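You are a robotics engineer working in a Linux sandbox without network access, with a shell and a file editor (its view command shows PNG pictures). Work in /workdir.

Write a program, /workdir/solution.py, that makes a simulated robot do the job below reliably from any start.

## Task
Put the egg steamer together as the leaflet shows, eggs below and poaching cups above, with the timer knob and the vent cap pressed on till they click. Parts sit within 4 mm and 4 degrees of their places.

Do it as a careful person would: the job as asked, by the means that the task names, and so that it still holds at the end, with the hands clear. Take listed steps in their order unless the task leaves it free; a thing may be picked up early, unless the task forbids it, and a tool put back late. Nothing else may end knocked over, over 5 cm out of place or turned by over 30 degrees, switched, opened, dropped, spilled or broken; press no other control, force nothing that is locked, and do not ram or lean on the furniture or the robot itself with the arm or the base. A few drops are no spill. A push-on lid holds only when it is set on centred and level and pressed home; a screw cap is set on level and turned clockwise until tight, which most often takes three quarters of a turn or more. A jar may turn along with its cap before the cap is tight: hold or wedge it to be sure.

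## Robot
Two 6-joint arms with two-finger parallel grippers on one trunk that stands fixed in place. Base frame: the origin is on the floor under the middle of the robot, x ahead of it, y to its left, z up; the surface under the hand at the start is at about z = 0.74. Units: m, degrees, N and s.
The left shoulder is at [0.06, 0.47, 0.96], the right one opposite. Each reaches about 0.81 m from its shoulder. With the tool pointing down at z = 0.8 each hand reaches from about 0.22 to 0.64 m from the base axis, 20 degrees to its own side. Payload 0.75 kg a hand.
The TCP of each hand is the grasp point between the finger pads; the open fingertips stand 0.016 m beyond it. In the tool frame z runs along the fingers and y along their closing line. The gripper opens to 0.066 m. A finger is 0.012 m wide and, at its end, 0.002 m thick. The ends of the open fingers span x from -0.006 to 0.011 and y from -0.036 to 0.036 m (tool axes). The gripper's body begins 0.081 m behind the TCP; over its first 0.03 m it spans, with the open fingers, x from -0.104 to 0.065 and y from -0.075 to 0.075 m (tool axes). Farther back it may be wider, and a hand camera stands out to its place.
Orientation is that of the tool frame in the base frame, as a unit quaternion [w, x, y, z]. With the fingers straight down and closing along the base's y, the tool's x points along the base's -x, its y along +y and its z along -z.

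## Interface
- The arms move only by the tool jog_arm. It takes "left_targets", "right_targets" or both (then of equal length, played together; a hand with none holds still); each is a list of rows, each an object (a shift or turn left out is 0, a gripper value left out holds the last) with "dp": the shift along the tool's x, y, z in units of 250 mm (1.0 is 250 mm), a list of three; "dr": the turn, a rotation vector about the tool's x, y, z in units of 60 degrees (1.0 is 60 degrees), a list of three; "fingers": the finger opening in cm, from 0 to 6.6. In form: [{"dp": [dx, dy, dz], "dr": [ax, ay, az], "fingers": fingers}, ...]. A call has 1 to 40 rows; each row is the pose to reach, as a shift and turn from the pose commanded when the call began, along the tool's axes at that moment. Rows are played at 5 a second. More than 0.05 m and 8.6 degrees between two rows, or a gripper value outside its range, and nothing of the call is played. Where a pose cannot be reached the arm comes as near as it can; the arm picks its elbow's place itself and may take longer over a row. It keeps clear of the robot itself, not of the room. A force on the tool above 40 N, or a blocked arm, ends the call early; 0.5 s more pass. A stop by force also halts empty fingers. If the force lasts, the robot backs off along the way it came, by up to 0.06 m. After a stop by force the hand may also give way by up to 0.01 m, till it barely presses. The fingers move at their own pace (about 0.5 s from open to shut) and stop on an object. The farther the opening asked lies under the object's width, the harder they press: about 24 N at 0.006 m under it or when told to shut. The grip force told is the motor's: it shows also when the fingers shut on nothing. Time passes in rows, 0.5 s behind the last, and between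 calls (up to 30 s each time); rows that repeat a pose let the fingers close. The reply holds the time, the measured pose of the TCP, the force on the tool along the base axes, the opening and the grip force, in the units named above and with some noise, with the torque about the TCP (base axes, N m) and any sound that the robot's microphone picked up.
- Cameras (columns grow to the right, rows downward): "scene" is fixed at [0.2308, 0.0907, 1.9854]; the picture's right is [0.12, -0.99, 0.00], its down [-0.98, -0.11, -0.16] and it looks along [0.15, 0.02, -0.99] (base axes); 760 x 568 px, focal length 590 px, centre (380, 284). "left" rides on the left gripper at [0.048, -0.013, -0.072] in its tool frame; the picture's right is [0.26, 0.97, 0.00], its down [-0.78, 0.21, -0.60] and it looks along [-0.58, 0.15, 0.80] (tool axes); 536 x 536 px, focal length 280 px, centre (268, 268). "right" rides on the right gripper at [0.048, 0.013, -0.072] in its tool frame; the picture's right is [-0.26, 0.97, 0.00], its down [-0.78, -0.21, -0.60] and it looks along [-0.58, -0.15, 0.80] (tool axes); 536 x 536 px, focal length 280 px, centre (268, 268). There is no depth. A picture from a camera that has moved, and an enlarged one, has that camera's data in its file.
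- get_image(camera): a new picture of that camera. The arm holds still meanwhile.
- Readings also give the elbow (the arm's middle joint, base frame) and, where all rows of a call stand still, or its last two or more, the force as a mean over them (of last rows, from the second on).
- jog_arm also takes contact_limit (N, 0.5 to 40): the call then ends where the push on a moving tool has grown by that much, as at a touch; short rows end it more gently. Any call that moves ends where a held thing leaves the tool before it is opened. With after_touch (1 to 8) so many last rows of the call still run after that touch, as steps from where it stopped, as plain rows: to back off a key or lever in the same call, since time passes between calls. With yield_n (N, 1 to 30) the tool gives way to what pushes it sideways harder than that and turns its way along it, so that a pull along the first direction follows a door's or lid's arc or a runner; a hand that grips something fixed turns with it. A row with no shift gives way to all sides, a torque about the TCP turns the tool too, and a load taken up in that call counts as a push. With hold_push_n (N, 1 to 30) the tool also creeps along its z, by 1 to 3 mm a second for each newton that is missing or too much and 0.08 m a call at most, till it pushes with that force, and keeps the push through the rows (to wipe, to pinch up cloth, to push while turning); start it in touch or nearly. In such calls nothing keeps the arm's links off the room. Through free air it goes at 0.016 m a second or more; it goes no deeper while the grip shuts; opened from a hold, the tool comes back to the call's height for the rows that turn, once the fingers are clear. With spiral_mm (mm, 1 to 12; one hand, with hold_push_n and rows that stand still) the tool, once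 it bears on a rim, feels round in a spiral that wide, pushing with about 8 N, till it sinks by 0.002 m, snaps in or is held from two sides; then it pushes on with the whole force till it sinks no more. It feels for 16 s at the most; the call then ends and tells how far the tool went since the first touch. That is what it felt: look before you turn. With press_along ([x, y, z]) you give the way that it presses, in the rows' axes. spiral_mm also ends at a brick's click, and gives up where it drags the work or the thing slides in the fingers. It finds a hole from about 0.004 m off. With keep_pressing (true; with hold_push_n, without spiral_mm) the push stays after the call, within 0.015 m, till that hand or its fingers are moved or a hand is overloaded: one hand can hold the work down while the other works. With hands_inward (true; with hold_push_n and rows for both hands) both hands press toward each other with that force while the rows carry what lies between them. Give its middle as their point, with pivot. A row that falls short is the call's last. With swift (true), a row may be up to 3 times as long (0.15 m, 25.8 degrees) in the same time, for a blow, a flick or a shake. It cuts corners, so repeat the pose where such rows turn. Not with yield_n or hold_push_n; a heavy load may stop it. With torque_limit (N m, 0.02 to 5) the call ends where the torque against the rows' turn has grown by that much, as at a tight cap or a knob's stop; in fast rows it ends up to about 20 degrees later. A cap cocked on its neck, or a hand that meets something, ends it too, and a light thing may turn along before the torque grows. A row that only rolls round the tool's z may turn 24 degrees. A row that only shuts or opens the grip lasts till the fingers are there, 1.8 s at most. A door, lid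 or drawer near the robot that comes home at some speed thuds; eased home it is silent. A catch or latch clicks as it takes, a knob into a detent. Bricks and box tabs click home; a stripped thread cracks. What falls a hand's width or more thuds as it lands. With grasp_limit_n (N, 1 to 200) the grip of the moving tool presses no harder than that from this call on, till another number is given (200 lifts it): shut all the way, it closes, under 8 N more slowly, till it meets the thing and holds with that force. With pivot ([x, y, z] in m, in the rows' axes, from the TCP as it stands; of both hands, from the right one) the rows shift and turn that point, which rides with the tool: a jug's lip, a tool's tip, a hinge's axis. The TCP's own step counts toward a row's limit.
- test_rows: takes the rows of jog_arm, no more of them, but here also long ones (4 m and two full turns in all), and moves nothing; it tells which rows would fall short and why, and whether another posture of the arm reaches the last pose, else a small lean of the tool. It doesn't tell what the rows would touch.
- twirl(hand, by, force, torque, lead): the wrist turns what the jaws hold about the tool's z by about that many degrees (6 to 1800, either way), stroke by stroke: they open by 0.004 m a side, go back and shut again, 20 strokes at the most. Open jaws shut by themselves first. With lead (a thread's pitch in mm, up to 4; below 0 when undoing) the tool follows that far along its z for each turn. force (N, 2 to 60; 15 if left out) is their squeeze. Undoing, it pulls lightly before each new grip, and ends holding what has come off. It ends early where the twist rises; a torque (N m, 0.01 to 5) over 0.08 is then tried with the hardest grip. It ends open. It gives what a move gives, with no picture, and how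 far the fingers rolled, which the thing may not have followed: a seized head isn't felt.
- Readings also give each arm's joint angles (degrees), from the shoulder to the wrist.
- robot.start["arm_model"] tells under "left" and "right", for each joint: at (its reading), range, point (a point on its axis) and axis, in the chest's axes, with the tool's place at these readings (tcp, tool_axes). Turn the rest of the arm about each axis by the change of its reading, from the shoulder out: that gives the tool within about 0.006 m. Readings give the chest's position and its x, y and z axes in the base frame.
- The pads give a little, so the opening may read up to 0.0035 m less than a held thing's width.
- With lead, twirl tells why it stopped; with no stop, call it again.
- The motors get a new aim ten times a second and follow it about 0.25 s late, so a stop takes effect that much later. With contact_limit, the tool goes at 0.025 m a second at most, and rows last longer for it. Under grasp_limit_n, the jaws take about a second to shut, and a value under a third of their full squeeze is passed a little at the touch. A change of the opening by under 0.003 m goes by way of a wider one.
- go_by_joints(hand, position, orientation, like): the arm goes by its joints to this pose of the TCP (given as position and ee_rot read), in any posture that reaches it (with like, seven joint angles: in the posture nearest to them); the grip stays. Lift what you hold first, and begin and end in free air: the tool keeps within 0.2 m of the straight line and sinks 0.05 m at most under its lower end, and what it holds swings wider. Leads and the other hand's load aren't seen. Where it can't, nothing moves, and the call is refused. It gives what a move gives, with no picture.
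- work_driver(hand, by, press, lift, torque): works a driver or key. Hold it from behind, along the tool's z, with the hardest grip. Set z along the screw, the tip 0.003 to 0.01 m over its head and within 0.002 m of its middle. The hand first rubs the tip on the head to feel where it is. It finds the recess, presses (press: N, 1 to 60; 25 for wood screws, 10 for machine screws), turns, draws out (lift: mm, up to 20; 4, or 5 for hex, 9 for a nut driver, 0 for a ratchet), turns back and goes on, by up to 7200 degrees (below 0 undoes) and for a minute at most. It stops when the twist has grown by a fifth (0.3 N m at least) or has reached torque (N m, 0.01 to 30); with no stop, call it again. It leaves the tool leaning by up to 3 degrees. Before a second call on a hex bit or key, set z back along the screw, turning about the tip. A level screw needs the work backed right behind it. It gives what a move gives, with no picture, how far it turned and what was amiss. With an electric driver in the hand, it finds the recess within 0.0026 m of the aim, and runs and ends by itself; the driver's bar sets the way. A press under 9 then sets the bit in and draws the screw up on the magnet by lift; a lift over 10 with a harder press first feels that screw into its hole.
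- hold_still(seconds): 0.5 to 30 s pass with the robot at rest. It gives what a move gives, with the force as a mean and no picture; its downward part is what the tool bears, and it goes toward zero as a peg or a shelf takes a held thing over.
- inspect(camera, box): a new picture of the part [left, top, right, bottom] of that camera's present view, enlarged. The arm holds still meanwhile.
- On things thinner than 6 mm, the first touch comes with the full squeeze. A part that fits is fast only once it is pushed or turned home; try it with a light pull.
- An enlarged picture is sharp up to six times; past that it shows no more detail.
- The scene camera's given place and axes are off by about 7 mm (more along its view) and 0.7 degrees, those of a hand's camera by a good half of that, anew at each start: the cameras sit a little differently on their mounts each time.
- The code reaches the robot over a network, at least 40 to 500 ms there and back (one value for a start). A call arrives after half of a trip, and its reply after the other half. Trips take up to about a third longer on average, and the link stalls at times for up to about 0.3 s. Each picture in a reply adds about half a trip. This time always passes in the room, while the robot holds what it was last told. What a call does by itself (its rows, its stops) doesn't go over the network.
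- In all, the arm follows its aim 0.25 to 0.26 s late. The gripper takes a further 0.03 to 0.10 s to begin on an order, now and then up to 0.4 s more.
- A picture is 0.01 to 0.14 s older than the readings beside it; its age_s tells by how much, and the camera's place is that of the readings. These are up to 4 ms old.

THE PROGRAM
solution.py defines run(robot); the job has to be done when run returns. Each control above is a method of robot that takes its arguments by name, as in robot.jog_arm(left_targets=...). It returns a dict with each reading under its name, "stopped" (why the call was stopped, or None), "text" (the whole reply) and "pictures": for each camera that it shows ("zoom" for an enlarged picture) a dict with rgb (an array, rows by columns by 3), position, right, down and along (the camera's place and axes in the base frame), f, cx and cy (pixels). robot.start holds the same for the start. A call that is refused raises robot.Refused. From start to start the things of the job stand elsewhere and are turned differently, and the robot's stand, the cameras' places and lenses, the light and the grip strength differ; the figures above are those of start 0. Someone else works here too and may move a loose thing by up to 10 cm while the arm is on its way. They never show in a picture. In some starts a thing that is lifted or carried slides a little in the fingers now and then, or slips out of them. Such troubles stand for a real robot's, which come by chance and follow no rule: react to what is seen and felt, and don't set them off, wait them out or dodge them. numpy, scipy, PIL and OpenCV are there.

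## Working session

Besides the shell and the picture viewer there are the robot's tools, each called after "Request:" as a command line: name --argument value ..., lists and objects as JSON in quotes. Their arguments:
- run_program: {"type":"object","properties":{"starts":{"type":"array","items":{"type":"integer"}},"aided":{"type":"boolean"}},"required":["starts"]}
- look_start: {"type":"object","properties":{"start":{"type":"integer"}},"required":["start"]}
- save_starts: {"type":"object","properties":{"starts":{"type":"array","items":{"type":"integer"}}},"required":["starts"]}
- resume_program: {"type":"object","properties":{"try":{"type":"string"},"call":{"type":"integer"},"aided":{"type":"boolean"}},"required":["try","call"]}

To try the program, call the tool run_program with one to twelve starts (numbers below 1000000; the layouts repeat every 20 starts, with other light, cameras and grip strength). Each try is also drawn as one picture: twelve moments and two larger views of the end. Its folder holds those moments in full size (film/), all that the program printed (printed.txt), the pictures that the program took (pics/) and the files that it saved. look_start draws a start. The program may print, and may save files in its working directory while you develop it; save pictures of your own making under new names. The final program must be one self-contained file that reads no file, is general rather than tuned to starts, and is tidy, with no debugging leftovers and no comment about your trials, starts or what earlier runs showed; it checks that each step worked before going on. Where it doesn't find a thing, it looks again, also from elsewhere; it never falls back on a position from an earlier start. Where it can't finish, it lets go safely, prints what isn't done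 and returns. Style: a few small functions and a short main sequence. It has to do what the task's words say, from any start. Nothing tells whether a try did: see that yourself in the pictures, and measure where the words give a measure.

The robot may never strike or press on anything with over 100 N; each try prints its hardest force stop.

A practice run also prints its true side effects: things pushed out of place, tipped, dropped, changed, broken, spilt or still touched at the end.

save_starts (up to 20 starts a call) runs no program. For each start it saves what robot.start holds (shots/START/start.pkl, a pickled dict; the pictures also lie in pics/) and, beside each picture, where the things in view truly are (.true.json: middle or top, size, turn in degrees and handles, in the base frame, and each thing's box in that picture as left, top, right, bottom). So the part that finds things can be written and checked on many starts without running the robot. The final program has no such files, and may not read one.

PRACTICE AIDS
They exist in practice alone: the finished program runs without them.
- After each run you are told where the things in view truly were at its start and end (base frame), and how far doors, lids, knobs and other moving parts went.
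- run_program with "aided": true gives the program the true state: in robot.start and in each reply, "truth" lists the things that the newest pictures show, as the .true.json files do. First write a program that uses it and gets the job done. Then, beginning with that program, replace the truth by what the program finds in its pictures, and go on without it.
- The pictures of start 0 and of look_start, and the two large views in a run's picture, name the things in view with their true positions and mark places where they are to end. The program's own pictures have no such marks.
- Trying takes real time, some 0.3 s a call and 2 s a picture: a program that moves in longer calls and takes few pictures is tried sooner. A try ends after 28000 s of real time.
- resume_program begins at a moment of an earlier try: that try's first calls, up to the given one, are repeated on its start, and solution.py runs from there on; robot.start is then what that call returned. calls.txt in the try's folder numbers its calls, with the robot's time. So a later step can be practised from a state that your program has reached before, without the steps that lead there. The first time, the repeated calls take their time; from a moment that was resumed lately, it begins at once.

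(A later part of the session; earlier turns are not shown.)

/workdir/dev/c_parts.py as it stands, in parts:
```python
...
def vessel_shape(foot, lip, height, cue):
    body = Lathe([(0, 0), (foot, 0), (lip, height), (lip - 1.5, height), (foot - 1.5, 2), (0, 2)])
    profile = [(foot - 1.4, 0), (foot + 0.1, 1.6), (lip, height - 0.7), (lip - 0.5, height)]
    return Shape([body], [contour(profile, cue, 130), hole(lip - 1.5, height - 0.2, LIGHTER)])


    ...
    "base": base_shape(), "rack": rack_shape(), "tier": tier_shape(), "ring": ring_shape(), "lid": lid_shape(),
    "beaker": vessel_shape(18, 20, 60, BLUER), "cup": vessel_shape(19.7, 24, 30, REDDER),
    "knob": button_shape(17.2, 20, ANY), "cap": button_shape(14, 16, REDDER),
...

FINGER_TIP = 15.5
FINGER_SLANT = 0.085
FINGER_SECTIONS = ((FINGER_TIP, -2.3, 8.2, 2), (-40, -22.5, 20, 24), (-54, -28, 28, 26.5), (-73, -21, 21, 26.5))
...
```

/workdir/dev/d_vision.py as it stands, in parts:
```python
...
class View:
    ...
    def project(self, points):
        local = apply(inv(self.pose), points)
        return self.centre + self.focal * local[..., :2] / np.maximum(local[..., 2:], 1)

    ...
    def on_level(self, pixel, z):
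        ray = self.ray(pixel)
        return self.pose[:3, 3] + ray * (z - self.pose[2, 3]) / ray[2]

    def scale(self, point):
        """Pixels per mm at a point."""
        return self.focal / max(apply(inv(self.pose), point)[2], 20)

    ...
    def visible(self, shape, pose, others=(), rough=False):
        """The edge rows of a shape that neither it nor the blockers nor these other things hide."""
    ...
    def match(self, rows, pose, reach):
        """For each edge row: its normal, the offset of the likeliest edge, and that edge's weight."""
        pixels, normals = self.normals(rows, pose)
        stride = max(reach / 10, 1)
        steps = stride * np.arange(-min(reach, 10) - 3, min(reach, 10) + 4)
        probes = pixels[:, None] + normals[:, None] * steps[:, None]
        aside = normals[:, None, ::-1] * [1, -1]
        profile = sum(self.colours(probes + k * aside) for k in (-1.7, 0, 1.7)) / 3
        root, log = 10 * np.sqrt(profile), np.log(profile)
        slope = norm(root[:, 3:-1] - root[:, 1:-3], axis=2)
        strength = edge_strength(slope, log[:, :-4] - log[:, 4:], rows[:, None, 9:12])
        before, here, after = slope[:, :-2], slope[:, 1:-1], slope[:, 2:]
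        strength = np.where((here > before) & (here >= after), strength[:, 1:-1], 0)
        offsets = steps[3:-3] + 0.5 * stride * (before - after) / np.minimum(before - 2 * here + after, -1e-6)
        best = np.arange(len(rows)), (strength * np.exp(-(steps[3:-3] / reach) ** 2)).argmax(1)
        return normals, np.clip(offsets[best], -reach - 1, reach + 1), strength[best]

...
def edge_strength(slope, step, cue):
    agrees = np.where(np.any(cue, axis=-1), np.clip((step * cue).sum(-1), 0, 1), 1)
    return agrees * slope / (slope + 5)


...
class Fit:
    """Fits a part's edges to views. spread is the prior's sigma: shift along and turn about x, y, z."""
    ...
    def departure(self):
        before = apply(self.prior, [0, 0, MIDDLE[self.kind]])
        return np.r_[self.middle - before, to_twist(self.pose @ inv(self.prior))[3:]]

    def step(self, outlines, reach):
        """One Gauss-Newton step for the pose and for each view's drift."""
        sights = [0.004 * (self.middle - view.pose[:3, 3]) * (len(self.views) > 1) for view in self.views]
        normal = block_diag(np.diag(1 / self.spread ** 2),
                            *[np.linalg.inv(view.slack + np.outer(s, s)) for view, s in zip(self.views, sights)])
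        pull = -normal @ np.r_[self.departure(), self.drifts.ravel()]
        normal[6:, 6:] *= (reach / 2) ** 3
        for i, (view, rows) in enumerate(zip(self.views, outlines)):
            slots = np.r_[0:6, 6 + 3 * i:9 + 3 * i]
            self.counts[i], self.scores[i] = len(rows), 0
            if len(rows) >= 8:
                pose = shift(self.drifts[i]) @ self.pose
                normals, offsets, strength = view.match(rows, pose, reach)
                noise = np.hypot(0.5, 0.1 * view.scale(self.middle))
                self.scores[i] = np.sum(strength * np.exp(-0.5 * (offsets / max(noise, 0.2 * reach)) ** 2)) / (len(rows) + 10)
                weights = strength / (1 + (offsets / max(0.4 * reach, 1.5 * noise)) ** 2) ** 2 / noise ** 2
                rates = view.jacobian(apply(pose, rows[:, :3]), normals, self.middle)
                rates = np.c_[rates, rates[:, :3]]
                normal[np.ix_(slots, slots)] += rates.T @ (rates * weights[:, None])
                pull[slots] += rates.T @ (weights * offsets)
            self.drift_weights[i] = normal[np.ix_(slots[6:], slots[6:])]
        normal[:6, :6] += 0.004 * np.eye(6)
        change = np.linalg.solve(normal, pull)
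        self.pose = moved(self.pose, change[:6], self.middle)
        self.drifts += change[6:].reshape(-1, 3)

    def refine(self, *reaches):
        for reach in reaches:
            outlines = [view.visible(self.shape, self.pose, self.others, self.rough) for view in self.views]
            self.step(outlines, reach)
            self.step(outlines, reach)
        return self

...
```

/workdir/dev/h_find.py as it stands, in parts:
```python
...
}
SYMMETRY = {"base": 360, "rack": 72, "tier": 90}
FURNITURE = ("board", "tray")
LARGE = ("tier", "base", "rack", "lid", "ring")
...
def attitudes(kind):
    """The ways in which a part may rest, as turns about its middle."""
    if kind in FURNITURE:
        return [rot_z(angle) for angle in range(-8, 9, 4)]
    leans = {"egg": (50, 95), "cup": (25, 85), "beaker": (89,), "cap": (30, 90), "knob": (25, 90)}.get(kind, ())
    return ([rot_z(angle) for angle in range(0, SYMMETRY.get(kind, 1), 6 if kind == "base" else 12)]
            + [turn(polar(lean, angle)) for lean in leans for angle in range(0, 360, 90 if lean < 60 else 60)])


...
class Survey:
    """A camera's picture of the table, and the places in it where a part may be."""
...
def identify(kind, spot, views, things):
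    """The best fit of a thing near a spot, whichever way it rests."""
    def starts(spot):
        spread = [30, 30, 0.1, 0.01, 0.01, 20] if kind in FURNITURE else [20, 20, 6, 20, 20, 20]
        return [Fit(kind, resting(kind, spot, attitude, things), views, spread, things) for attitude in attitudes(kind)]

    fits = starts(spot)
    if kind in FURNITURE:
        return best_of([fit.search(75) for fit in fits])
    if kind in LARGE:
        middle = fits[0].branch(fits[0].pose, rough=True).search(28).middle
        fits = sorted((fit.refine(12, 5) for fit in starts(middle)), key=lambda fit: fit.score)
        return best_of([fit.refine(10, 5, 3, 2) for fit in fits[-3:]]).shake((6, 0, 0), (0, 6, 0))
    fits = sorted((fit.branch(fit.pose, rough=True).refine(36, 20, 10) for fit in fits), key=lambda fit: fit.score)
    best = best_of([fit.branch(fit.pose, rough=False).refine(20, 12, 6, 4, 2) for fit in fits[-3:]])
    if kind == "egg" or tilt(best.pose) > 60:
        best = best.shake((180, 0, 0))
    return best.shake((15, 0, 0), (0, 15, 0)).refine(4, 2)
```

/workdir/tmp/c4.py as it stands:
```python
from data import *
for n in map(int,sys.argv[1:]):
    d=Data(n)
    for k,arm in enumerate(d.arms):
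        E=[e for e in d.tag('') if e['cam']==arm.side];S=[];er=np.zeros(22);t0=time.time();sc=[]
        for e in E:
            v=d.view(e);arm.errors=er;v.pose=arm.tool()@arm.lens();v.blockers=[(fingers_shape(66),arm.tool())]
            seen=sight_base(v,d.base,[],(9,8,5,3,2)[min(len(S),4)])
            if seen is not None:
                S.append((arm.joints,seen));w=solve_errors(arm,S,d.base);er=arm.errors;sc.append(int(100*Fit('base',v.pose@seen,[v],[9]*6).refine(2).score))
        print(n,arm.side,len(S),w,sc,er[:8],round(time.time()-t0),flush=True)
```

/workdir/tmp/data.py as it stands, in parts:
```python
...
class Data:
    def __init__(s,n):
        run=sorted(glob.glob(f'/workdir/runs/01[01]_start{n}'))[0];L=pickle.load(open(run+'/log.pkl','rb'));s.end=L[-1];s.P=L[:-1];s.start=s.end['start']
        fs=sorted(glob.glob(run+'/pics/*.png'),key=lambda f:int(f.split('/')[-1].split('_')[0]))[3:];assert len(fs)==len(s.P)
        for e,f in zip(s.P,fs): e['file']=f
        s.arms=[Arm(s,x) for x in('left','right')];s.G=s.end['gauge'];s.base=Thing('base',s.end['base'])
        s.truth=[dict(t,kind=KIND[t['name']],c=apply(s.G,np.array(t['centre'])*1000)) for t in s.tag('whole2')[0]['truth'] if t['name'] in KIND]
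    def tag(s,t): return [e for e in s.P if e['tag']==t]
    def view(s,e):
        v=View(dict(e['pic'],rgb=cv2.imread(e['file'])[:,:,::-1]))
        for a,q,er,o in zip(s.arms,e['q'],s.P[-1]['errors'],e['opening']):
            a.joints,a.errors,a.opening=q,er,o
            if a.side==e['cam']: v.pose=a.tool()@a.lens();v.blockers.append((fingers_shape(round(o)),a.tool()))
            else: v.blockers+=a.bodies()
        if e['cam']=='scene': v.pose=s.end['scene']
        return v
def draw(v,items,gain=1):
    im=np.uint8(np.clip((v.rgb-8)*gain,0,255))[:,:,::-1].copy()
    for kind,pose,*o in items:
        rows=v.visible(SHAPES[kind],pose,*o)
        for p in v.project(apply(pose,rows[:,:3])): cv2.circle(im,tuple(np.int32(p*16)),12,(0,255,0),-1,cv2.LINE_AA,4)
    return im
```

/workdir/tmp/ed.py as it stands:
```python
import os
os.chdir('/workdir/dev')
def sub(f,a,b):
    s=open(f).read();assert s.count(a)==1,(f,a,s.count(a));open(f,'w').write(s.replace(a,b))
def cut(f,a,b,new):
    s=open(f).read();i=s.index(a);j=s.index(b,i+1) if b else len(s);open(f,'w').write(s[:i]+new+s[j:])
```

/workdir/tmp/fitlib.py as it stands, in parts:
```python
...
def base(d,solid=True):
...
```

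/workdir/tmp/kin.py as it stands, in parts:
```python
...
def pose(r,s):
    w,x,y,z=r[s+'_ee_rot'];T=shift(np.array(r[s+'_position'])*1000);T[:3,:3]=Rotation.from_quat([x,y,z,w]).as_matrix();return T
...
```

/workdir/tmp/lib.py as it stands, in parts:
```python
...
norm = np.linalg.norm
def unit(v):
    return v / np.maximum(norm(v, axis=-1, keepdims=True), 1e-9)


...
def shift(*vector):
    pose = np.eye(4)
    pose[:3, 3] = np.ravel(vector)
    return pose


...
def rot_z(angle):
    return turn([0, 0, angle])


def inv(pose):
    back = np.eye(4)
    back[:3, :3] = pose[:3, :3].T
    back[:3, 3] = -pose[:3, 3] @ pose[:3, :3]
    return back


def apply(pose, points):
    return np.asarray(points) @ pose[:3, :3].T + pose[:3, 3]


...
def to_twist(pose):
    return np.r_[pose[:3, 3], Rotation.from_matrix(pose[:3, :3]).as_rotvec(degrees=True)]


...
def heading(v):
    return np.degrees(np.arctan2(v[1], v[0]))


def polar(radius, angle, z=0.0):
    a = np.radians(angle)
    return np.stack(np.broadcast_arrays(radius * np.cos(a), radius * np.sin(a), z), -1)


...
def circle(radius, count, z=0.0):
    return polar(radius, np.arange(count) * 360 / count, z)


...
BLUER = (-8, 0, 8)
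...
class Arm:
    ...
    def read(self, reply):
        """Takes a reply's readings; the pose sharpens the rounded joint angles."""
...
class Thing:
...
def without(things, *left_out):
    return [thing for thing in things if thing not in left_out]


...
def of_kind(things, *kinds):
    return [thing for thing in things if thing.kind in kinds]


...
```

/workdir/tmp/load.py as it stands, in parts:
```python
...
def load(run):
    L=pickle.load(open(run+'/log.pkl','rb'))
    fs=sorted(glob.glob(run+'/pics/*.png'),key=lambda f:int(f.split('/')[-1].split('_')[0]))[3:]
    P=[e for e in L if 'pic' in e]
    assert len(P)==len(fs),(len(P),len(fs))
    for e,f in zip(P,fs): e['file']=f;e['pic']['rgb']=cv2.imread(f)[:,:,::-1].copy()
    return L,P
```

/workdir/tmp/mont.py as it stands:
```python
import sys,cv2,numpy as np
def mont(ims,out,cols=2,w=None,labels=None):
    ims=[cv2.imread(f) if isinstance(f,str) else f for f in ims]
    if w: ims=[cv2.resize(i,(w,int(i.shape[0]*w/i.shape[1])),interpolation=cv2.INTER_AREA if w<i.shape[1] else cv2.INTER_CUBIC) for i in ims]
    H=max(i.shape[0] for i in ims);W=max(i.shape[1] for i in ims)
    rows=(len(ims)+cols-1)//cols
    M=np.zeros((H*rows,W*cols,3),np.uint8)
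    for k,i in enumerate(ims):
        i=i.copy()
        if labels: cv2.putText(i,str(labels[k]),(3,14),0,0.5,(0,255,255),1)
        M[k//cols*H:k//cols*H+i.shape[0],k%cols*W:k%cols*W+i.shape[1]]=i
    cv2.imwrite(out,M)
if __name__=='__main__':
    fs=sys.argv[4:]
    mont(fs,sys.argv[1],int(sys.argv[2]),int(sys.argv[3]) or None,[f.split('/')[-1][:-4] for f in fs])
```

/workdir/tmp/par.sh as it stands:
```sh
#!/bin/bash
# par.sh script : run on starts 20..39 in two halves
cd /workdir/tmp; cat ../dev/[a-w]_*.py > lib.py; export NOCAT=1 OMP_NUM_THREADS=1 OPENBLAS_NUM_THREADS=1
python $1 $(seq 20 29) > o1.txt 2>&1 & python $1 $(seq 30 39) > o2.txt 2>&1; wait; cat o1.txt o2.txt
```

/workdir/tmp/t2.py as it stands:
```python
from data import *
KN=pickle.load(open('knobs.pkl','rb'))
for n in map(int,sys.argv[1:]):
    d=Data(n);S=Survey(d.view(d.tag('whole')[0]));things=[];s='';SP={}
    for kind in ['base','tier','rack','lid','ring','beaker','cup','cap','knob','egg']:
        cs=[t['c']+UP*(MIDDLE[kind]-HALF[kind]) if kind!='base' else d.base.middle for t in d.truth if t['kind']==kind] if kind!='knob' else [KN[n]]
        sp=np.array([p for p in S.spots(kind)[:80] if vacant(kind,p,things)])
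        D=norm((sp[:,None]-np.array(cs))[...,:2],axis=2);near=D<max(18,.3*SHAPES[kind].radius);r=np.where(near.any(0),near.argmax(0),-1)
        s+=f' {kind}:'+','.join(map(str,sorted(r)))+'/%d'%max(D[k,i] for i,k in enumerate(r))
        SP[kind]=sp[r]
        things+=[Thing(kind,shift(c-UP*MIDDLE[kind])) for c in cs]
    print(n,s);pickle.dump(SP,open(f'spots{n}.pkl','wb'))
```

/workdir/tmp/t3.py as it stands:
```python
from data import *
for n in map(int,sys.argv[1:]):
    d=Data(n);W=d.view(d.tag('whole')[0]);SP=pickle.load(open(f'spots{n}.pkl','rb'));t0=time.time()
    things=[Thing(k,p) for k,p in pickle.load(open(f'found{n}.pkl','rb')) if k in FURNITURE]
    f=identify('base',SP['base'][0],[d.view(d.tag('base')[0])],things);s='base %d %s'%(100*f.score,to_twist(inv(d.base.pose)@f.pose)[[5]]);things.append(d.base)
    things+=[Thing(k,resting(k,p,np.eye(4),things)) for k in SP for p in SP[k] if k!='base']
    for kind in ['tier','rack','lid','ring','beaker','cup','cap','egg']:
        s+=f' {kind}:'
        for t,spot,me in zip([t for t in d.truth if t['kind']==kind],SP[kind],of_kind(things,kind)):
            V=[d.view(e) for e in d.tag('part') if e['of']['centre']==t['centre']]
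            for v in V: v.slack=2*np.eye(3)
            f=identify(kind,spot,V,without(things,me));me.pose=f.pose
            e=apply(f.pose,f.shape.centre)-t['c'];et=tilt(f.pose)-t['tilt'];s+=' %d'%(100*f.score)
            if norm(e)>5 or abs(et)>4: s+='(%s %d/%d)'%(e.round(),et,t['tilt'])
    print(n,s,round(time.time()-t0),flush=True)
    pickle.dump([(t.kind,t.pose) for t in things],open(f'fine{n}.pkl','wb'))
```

View /workdir/tmp/a.png

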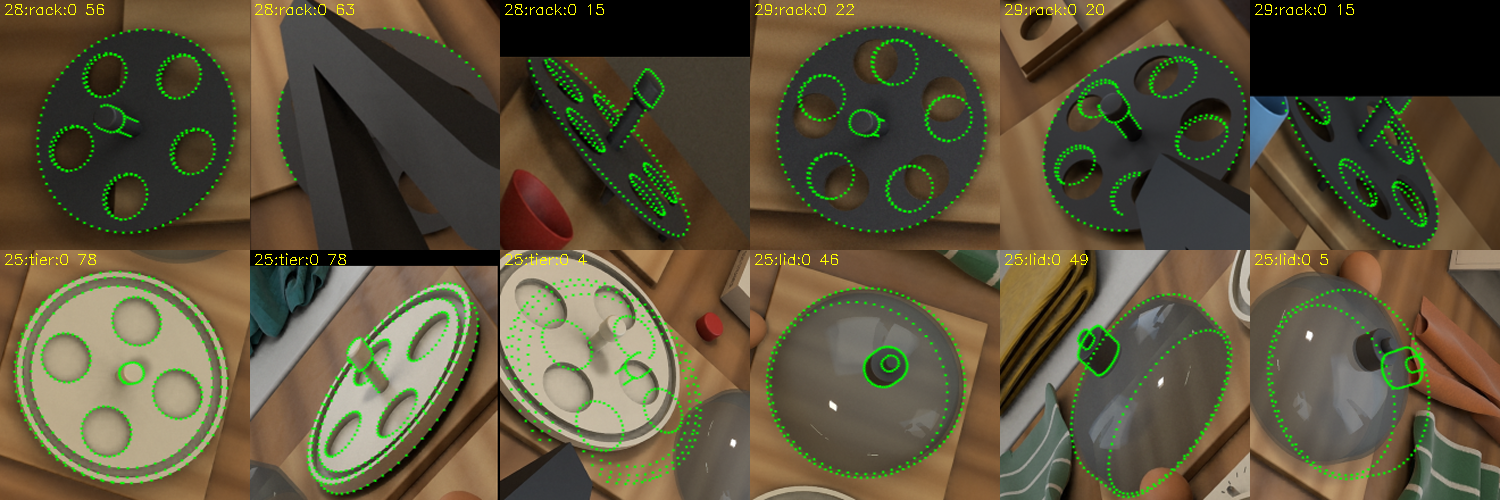

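```bash
cd /workdir/tmp; cat > e1.py <<'E'
from ed import *
f='d_vision.py'
sub(f,'agrees * slope / (slope + 5)','agrees * slope ** 2 / (slope ** 2 + 16)')
sub(f,'max(0.4 * reach, 1.5 * noise)','max(0.7 * reach - 0.6, 1.5 * noise)')
sub(f,'slope = norm(root[:, 3:-1] - root[:, 1:-3], axis=2)','slope = norm(root[:, 3:-1] - root[:, 1:-3], axis=2) / np.sqrt(stride)')
E
python e1.py; python - <<'E'
import re
s=open('/workdir/tmp/data.py').read()
s=s.replace("        s.arms=[Arm","        if n==25: s.P[-1]['errors']=pickle.load(open('/workdir/tmp/err25.pkl','rb')) if os.path.exists('/workdir/tmp/err25.pkl') else s.P[-1]['errors']\n        s.arms=[Arm")
open('/workdir/tmp/data.py','w').write(s)
s=open('/workdir/tmp/c4.py').read()
s=s.replace("    d=Data(n)\n","    d=Data(n);ER=[]\n")+"        ER.append(er)\n    if n==25: pickle.dump(ER,open('err25.pkl','wb'))\n"
open('/workdir/tmp/c4.py','w').write(s)
E
python c4.py 25 29 20; ./par.sh t3.py
```

```text
25 left 12 [0.4 0.3 0.3 0.7 1.3 0.2 0.5 0.4 0.3 0.6 0.5 0.4] [83, 80, 76, 82, 81, 81, 76, 80, 85, 89, 84, 75] [-0.3  0.   0.   1.8  0.3 -0.7 -3.2  2.2] 7
25 right 12 [0.3 0.3 0.9 0.6 0.6 0.4 0.6 0.2 0.7 0.3 0.2 0.5] [83, 88, 84, 87, 79, 82, 90, 87, 81, 88, 88, 86] [ 0.7  0.1 -0.2 -1.4 -0.3 -5.  -2.2  4.5] 7
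29 left 12 [1.5 1.6 1.4 0.6 0.8 1.3 0.9 3.3 0.9 0.8 0.6 0.9] [62, 63, 74, 67, 66, 74, 77, 71, 69, 75, 75, 62] [-0.7 -0.3  0.1  3.   2.7 -3.  -0.2 -2.4] 7
29 right 12 [0.9 0.6 0.3 0.3 0.9 0.2 0.8 0.4 0.4 1.2 0.5 0.6] [77, 74, 81, 81, 70, 74, 81, 80, 77, 79, 82, 78] [  0.6  -0.3  -0.3  -1.   -0.9  -1.4 -10.2   0.6] 7
20 left 12 [0.9 0.8 0.7 0.4 1.2 1.4 0.9 0.7 0.6 0.8 0.7 0.8] [79, 75, 77, 77, 78, 80, 74, 82, 83, 87, 81, 76] [-1.7 -0.3 -0.3  2.5  2.1 -2.6 14.4 -4.8] 7
20 right 12 [0.8 0.7 0.4 1.  1.4 0.6 0.8 0.8 0.6 0.6 1.  1. ] [66, 62, 63, 68, 71, 74, 66, 71, 76, 70, 65, 65] [-1.1  0.1  0.5  0.4  1.   1.  -2.9 -3.2] 7
20 base 82 [-0.] tier: 81 rack: 71 lid: 50 ring: 31 beaker: 42 cup: 27 37 48 45 cap: 58 egg: 68 58 58 66 52 17
21 base 83 [-0.] tier: 84 rack: 68 lid: 56 ring: 33 beaker: 39 cup: 48 30 41 44 cap: 59 egg: 67 67 68 67 71 16
22 base 84 [-0.] tier: 85 rack: 69 lid: 51 ring: 27 beaker: 56 cup: 51 39 46 33 cap: 62 egg: 65 70 70 67 69 16
23 base 85 [-0.] tier: 86 rack: 77 lid: 51 ring: 35 beaker: 50 cup: 56 56 44 46 cap: 68 egg: 52 62 61 62 69 17
24 base 83 [-0.] tier: 84 rack: 72 lid: 56 ring: 32 beaker: 56 cup: 40 46 41 52 cap: 64 egg: 70 70 66 70 66 17
25 base 85 [-0.] tier: 87 rack: 79 lid: 53 ring: 36 beaker: 66 cup: 63 62 38 47 cap: 66 egg: 60 56 65 60 71 17
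26 base 84 [-0.] tier: 79 rack: 71 lid: 56 ring: 33 beaker: 63 cup: 43 41 28 21 cap: 31 egg: 74 66 64 67 69 17
27 base 82 [-0.] tier: 84 rack: 58 lid: 44 ring: 34 beaker: 44 cup: 41 51 32 55 cap: 60 egg: 48 51 67 60 65 17
28 base 82 [-0.] tier: 83 rack: 54 lid: 54 ring: 31 beaker: 45 cup: 47 53 22 34 cap: 59 egg: 62 63 63 53 70 18
29 base 85 [-0.] tier: 79 rack: 26 lid: 51 ring: 30 beaker: 64 cup: 33 41 20 39 cap: 56 egg: 64 65 62 61 71 18
30 base 84 [-0.] tier: 86 rack: 73 lid: 57 ring: 33 beaker: 60 cup: 35 52 37 49 cap: 29 egg: 68 70 72 70 74 15
31 base 71 [-123.6] tier: 85 rack: 75 lid: 52 ring: 29 beaker: 45 cup: 48 24 48 43 cap: 56 egg: 50 69 71 54 67 16
32 base 82 [-0.] tier: 80 rack: 62 lid: 53 ring: 27 beaker: 20 cup: 38 47 52 30 cap: 64 egg: 65 60 66 68 47 17
33 base 80 [-0.] tier: 83 rack: 68 lid: 52 ring: 34 beaker: 32 cup: 32 37 51 54 cap: 58 egg: 64 71 61 65 69 16
34 base 85 [0.] tier: 87 rack: 73 lid: 54 ring: 36 beaker: 42 cup: 56 59 55 50 cap: 43 egg: 77 63 62 66 72 17
35 base 85 [-0.] tier: 81 rack: 77 lid: 53 ring: 34 beaker: 55 cup: 31 55 55 37 cap: 55 egg: 61 69 69 73 65 17
36 base 83 [-0.] tier: 87 rack: 74 lid: 53 ring: 34 beaker: 58 cup: 64 62 54 43 cap: 43 egg: 53 65 70 70 65 18
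37 base 84 [-0.] tier: 85 rack: 76 lid: 57 ring: 35 beaker: 42 cup: 46 51 53 55 cap: 68 egg: 69 43 67 66 56 18
38 base 84 [-0.] tier: 82 rack: 72 lid: 56 ring: 30 beaker: 70 cup: 39 53 42 48 cap: 45 egg: 70 72 72 65 36 17
39 base 85 [-0.] tier: 86 rack: 77 lid: 56 ring: 36 beaker: 27 cup: 43 60 56 60 cap: 72 egg: 60 76 64 71 67 17
```

```bash
cd /workdir/tmp; cat > v6.py <<'E'
from data import *
np.set_printoptions(precision=2)
d=Data(31);v=d.view(d.tag('base')[0]);print(v.scale(d.base.middle),heading(d.base.pose[:3,0]))
f=Fit('base',d.base.pose@rot_z(3),[v],[20,20,6,20,20,20])
for r in(12,12,12,12,5,5): f.refine(r);print(r,f.score,to_twist(inv(d.base.pose)@f.pose))
d=Data(29);F=pickle.load(open(f'fine29.pkl','rb'));things=[Thing(*f) for f in F]
t=[t for t in d.truth if t['kind']=='cup'][2];me=of_kind(things,'cup')[2]
V=[d.view(e) for e in d.tag('part') if e['of']['centre']==t['centre']]
for v in V: v.slack=2*np.eye(3)
f=Fit('cup',me.pose,V,[20]*6,without(things,me))
for r in(20,12,6,4,4,4,2,2,2): f.refine(r);print(r,f.scores,f.departure(),f.drifts.ravel())
E
python v6.py
```

```text
1.9461863367616374 -86.56484127078534
12 0.7623397281554336 [ 1.38  2.56 -5.18  0.95 -0.43  0.88]
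12 0.8780422086767644 [ 0.95  1.64 -3.45  0.51 -0.3  -0.22]
12 0.9244944451361898 [ 0.92  1.62 -3.39  0.51 -0.28 -0.23]
12 0.9245153624779502 [ 0.92  1.62 -3.39  0.52 -0.28 -0.23]
5 0.8483038865941263 [ 0.67  1.19 -2.46  0.39 -0.2  -0.17]
5 0.8525738887815929 [ 0.65  1.15 -2.39  0.37 -0.2  -0.17]
20 [0.83 0.47 0.63] [-0.86  0.23  1.73  0.26 -0.07 39.64] [ 0.65 -0.61 -0.92 -0.19 -0.01 -0.22 -0.3   0.63 -0.05]
12 [0.74 0.72 0.76] [-0.69  0.11  1.47  0.33 -1.05 54.22] [ 1.26 -1.27 -4.47 -0.25 -1.09 -0.57 -0.33  1.3  -0.08]
6 [0.58 0.49 0.48] [-0.54  0.09  0.47  0.62 -0.75 41.21] [  2.53  -2.28 -12.88  -0.18  -5.09  -1.38  -0.28   3.03  -0.85]
4 [0.43 0.49 0.51] [-0.48 -0.42  0.26  0.47 -0.57 45.74] [  2.44  -1.99 -13.42   0.34  -9.89  -3.51  -0.25   3.41  -0.55]
4 [0.49 0.41 0.57] [-0.26 -0.43  0.05  0.39 -0.55 41.73] [  2.64  -2.04 -15.17   0.87 -11.53  -4.01  -0.65   3.54  -0.51]
4 [0.47 0.25 0.49] [-0.19 -0.41 -0.25  0.31 -0.57 36.77] [  3.08  -2.43 -18.85   0.93 -12.25  -4.02  -0.69   3.76  -0.49]
2 [0.43 0.39 0.52] [-0.27 -0.29 -0.07  0.24 -0.43 36.03] [  2.93  -2.27 -17.02   0.69 -11.05  -3.55  -0.59   3.67  -0.72]
2 [0.41 0.28 0.49] [-0.45 -0.21  0.09  0.33 -0.38 39.66] [  2.89  -2.42 -16.2    0.08  -8.69  -2.57  -0.2    3.72  -1.  ]
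2 [0.4  0.39 0.51] [-0.28 -0.13  0.09  0.2  -0.38 35.59] [  2.77  -2.19 -15.44   0.6   -9.39  -2.85  -0.63   3.58  -0.96]
```

```bash
cd /workdir/tmp; cat > e1.py <<'E'
from ed import *
f='d_vision.py'
sub(f,'''        normal[:6, :6] += 0.004 * np.eye(6)
''','''        normal[:6, :6] += 0.004 * np.eye(6)
        if self.rough or self.kind not in SYMMETRY:
            normal[3:6, 3:6] += 1e4 * np.outer(self.pose[:3, 2], self.pose[:3, 2])
''')
f='h_find.py'
sub(f,'SYMMETRY = {"base": 360, "rack": 72, "tier": 90}\n','')
sub(f,'fit.refine(12, 5) for fit in starts(middle)','fit.refine(20, 12, 6) for fit in starts(middle)')
sub(f,'6 if kind == "base" else 12','9 if kind == "base" else 18')
sub('c_parts.py','\nFINGER_TIP = 15.5','SYMMETRY = {"base": 360, "rack": 72, "tier": 90, "tray": 360, "board": 180}  # all others are round\n\nFINGER_TIP = 15.5')
E
python e1.py;  ./par.sh t3.py; cat > v7.py <<'E'
from data import *
import collections
np.set_printoptions(precision=2)
R=collections.defaultdict(list)
for n in range(20,40):
  d=Data(n);things=[Thing(*f) for f in pickle.load(open(f'fine{n}.pkl','rb'))]
  for kind in('cup','beaker','egg','cap'):
    for t,me in zip([t for t in d.truth if t['kind']==kind],of_kind(things,kind)):
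        V=[d.view(e) for e in d.tag('part') if e['of']['centre']==t['centre']]
        for v in V: v.slack=2*np.eye(3)
        f=Fit(kind,me.pose,V,[20]*6,without(things,me)).refine(6,4,3,2,2)
        for v,dr in zip(V,f.drifts):
            ray=unit(f.middle-v.pose[:3,3]);lat=dr-ray*(ray@dr);R['drift',v.size[0]].append(norm(lat));P=shift(lat)@f.pose;rows=v.visible(f.shape,P,without(things,me))
            if len(rows)<8: continue
            nn,o,s=v.match(rows,P,4)
            for r,oo,ss in zip(rows,o,s):
                if ss>.4: R[kind,int(r[9]),int(round(r[2]/5)*5)].append(oo/v.scale(f.middle))
        if t['tilt']==0: R['z',kind].append((f.pose[2,3]-740+5)%10-5)
for k in sorted(R,key=str): print(k,len(R[k]),np.percentile(R[k],[10,50,90]))
E
python v7.py
```

```text
20 base 82 [-0.] tier: 81 rack: 71 lid: 51 ring: 32 beaker: 59 cup: 53 49 50 46 cap: 63 egg: 68 60 73 68 67 19
21 base 83 [-0.] tier: 84 rack: 68 lid: 55 ring: 34 beaker: 64 cup: 51 56 55 50 cap: 69 egg: 69 67 68 69 72 19
22 base 84 [-0.] tier: 85 rack: 69 lid: 52 ring: 28 beaker: 72 cup: 53 52 57 50 cap: 70 egg: 69 70 70 69 69 17
23 base 85 [-0.] tier: 86 rack: 77 lid: 53 ring: 36 beaker: 65 cup: 56 58 54 54 cap: 70 egg: 65 62 64 70 71 17
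24 base 83 [-0.] tier: 84 rack: 72 lid: 55 ring: 34 beaker: 57 cup: 48 58 56 56 cap: 67 egg: 72 72 67 70 67 16
25 base 85 [-0.] tier: 87 rack: 79 lid: 53 ring: 36 beaker: 72 cup: 65 67 61 62 cap: 73 egg: 67 67 67 61 72 15
26 base 84 [-0.] tier: 79 rack: 71 lid: 56 ring: 34 beaker: 63 cup: 47 55 52 50 cap: 73 egg: 74 67 65 67 70 15
27 base 82 [-0.] tier: 84 rack: 68 lid: 44 ring: 35 beaker: 58 cup: 53 54 52 55 cap: 74 egg: 50 56 74 60 65 15
28 base 82 [-0.] tier: 83 rack: 72 lid: 53 ring: 31 beaker: 55 cup: 49 54 48 47 cap: 69 egg: 64 64 64 65 70 18
29 base 85 [-0.] tier: 79 rack: 50 lid: 52 ring: 31 beaker: 66 cup: 52 54 49 51 cap: 70 egg: 67 66 64 66 71 17
30 base 84 [-0.] tier: 86 rack: 73 lid: 57 ring: 33 beaker: 66 cup: 59 53 54 53 cap: 67 egg: 69 75 73 70 76 19
31 base 82 [-0.] tier: 85 rack: 75 lid: 52 ring: 30 beaker: 61 cup: 49 46 50 48 cap: 80 egg: 64 72 71 66 68 20
32 base 82 [-0.] tier: 80 rack: 69 lid: 53 ring: 29 beaker: 51 cup: 49 47 51 46 cap: 65 egg: 68 60 66 68 59 17
33 base 80 [-0.] tier: 83 rack: 68 lid: 52 ring: 34 beaker: 62 cup: 49 52 59 54 cap: 70 egg: 64 73 61 67 69 17
34 base 85 [0.] tier: 87 rack: 73 lid: 53 ring: 35 beaker: 66 cup: 60 59 56 50 cap: 67 egg: 77 63 64 66 73 16
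35 base 85 [-0.] tier: 81 rack: 77 lid: 53 ring: 34 beaker: 65 cup: 53 57 57 49 cap: 71([ 4. -0. -4.] 0/0) egg: 61 70 70 74 66 15
36 base 83 [-0.] tier: 87 rack: 74 lid: 53 ring: 35 beaker: 60 cup: 63 63 55 55 cap: 58 egg: 65 67 74 71 68 16
37 base 84 [-0.] tier: 85 rack: 76 lid: 57 ring: 35 beaker: 66 cup: 62 51 62 59 cap: 75 egg: 73 61 68 71 60 16
38 base 84 [-0.] tier: 82 rack: 72 lid: 56 ring: 31 beaker: 70 cup: 52 54 50 50 cap: 60 egg: 71 74 72 72 61 17
39 base 85 [-0.] tier: 86 rack: 77 lid: 56 ring: 36 beaker: 60 cup: 55 61 58 61 cap: 76 egg: 62 76 65 71 67 17
('beaker', -8, 0) 1073 [-0.36 -0.15  0.05]
('beaker', -8, 10) 226 [-0.8  -0.23  0.  ]
('beaker', -8, 15) 222 [-0.69 -0.2   0.01]
('beaker', -8, 20) 242 [-0.69 -0.2   0.01]
('beaker', -8, 25) 243 [-0.52 -0.19  0.01]
('beaker', -8, 30) 256 [-0.47 -0.14  0.06]
('beaker', -8, 35) 245 [-0.39 -0.11  0.06]
('beaker', -8, 40) 256 [-0.45 -0.1   0.05]
('beaker', -8, 45) 261 [-0.44 -0.07  0.1 ]
('beaker', -8, 5) 192 [-0.93 -0.26 -0.06]
('beaker', -8, 50) 250 [-0.38 -0.04  0.16]
('beaker', -8, 55) 250 [-0.36 -0.04  0.15]
('beaker', -8, 60) 2607 [-0.48 -0.03  0.12]
('beaker', 6, 60) 3200 [-0.14  0.1   0.49]
('cap', 0, 15) 2914 [-0.39 -0.09  0.4 ]
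('cap', 5, 0) 2326 [-0.28 -0.12  0.  ]
('cap', 5, 10) 423 [-0.31 -0.1   0.08]
('cap', 5, 15) 2932 [-0.33 -0.07  0.06]
('cap', 5, 5) 386 [-0.35 -0.16  0.04]
('cup', 5, 0) 4248 [-0.45 -0.14  0.1 ]
('cup', 5, 10) 1170 [-0.55 -0.29 -0.06]
('cup', 5, 15) 1182 [-0.46 -0.27 -0.04]
('cup', 5, 20) 1185 [-0.39 -0.22  0.03]
('cup', 5, 25) 1183 [-0.3  -0.09  0.08]
('cup', 5, 30) 15656 [-0.66 -0.19  0.07]
('cup', 5, 5) 1134 [-0.58 -0.28 -0.08]
('cup', 6, 30) 13527 [-0.61  0.06  0.57]
('drift', np.int64(536)) 440 [0.51 1.07 1.71]
('drift', np.int64(760)) 220 [0.16 0.52 1.08]
('egg', 0, 0) 1015 [-0.14  0.06  0.24]
('egg', 0, 10) 2501 [-0.06  0.13  0.3 ]
('egg', 0, 15) 2502 [0.01 0.19 0.35]
('egg', 0, 20) 3947 [0.04 0.2  0.35]
('egg', 0, 25) 3057 [-0.    0.14  0.31]
('egg', 0, 30) 2984 [-0.04  0.09  0.22]
('egg', 0, 35) 3519 [-0.05  0.11  0.26]
('egg', 0, 40) 2423 [-0.01  0.18  0.34]
('egg', 0, 45) 2332 [0.01 0.23 0.38]
('egg', 0, 5) 2403 [-0.17  0.09  0.27]
('egg', 0, 50) 2538 [-0.02  0.19  0.34]
('egg', 0, 55) 2898 [-0.3   0.02  0.19]
('z', 'beaker') 19 [-1.14 -0.75  0.02]
('z', 'cap') 18 [-2.51 -1.87 -1.09]
('z', 'cup') 58 [-1.64 -0.65  0.12]
('z', 'egg') 53 [0.61 2.16 3.32]
```

```bash
cd /workdir
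cd tmp; cat > e1.py <<'E'
from ed import *
sub('c_parts.py','vessel_shape(18, 20, 60, BLUER), "cup": vessel_shape(19.7, 24,','vessel_shape(17.8, 20, 60, BLUER), "cup": vessel_shape(19.4, 23.9,')
E
python e1.py; cat > v8.py <<'E'
from data import *
d=Data(22);ims=[cv2.imread(e['file']) for e in d.tag('whole')]
mont(ims[:1]+ims[2:],'a.png',2)
E
rm a.png; python v8.py
```

```text
(no output)
```

View /workdir/tmp/a.png

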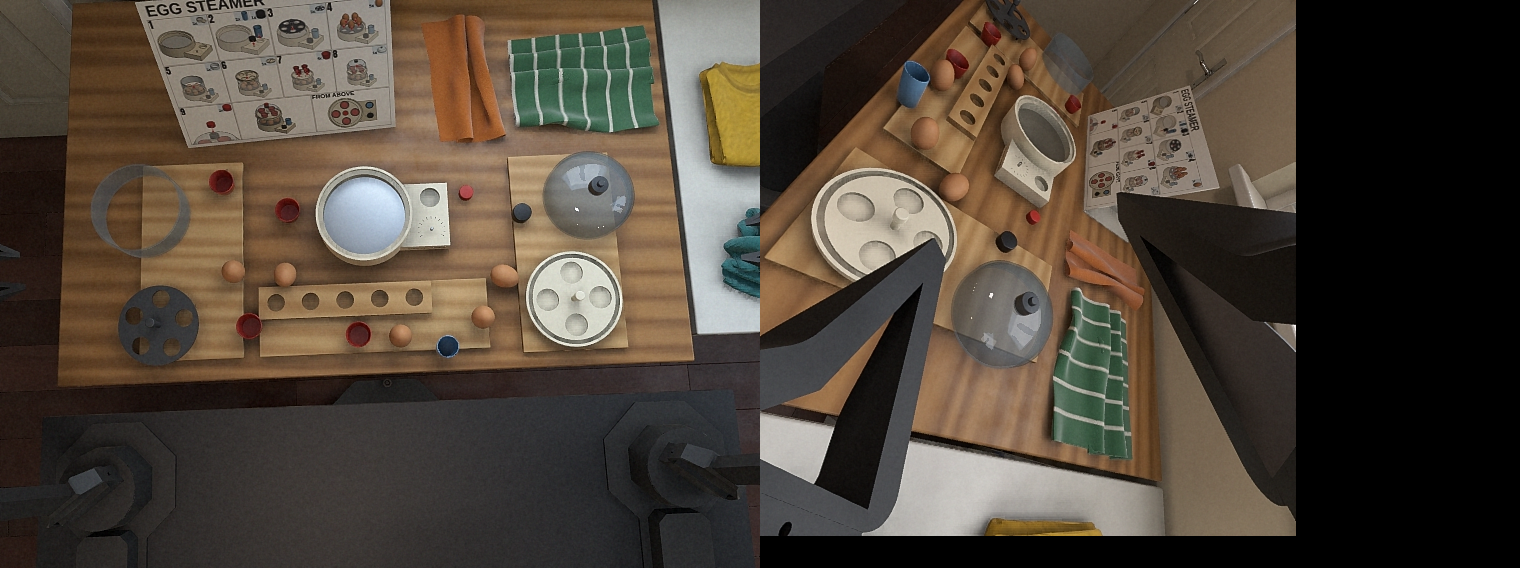

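```bash
cd /workdir/tmp; cat > v8.py <<'E'
from data import *
d=Data(22);s,l,r=[d.view(e) for e in d.tag('whole')]
def tri(a,b):
    A=np.zeros((3,3));B=np.zeros(3)
    for v,p in((s,a),(r,b)):
        u=unit(v.ray(np.array(p,float)));M=np.eye(3)-np.outer(u,u);A+=M;B+=M@v.pose[:3,3]
    return np.linalg.solve(A,B)
bl,br=tri((188,147),(1089-760,117)),tri((395,127),(1085-760,211));print(bl,br,norm(bl-br))
for b,p0,p1,q in((bl,(188,147),(136,0),(1191-760,86)),(br,(395,127),(393,0),(1218-760,189))):
    n=np.cross(s.ray(np.array(p0,float)),s.ray(np.array(p1,float)));u=r.ray(np.array(q,float));o=r.pose[:3,3];print(o+u*(n@(s.pose[:3,3]-o))/(n@u)-b)
print(s.on_level(np.array([58,385.]),740),s.on_level(np.array([693,359.]),740),s.on_level(np.array([380,400.]),960))
E
python v8.py
```

```text
[697.7 373.  744.6] [722.4 -46.5 744.5] 420.26781896407806
[149.9   6.3 262.6]
[145.9   2.8 258. ]
[230.8 620.9 740. ] [ 229.8 -592.6  740. ] [183.5   5.8 960. ]
```

```bash
cd /workdir/tmp; cat > v8.py <<'E'
from data import *
ims=[]
for n in(26,39,34):
    d=Data(n);me=[Thing(*f) for f in pickle.load(open(f'fine{n}.pkl','rb')) if f[0]=='rack'][0]
    e=[e for e in d.tag('part') if e['of']['name']=='egg rack' and e['cam']=='right'][0];v=d.view(e);im=draw(v,[],2.2)
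    for a in range(0,360,36):
        p=v.project(apply(me.pose,polar(66,a+18,0)));cv2.circle(im,tuple(np.int32(p)),1,(0,255,0) if a%72 else (0,0,255),-1)
    ims.append(im)
s=d.view(d.tag('whole')[0])
mont(ims,'a.png',3,500)
print(Data(22).view(Data(22).tag('whole')[0]).on_level(np.array([380,400.]),833))
E
rm a.png; python v8.py
```

```text
[180.    6.8 833. ]
```

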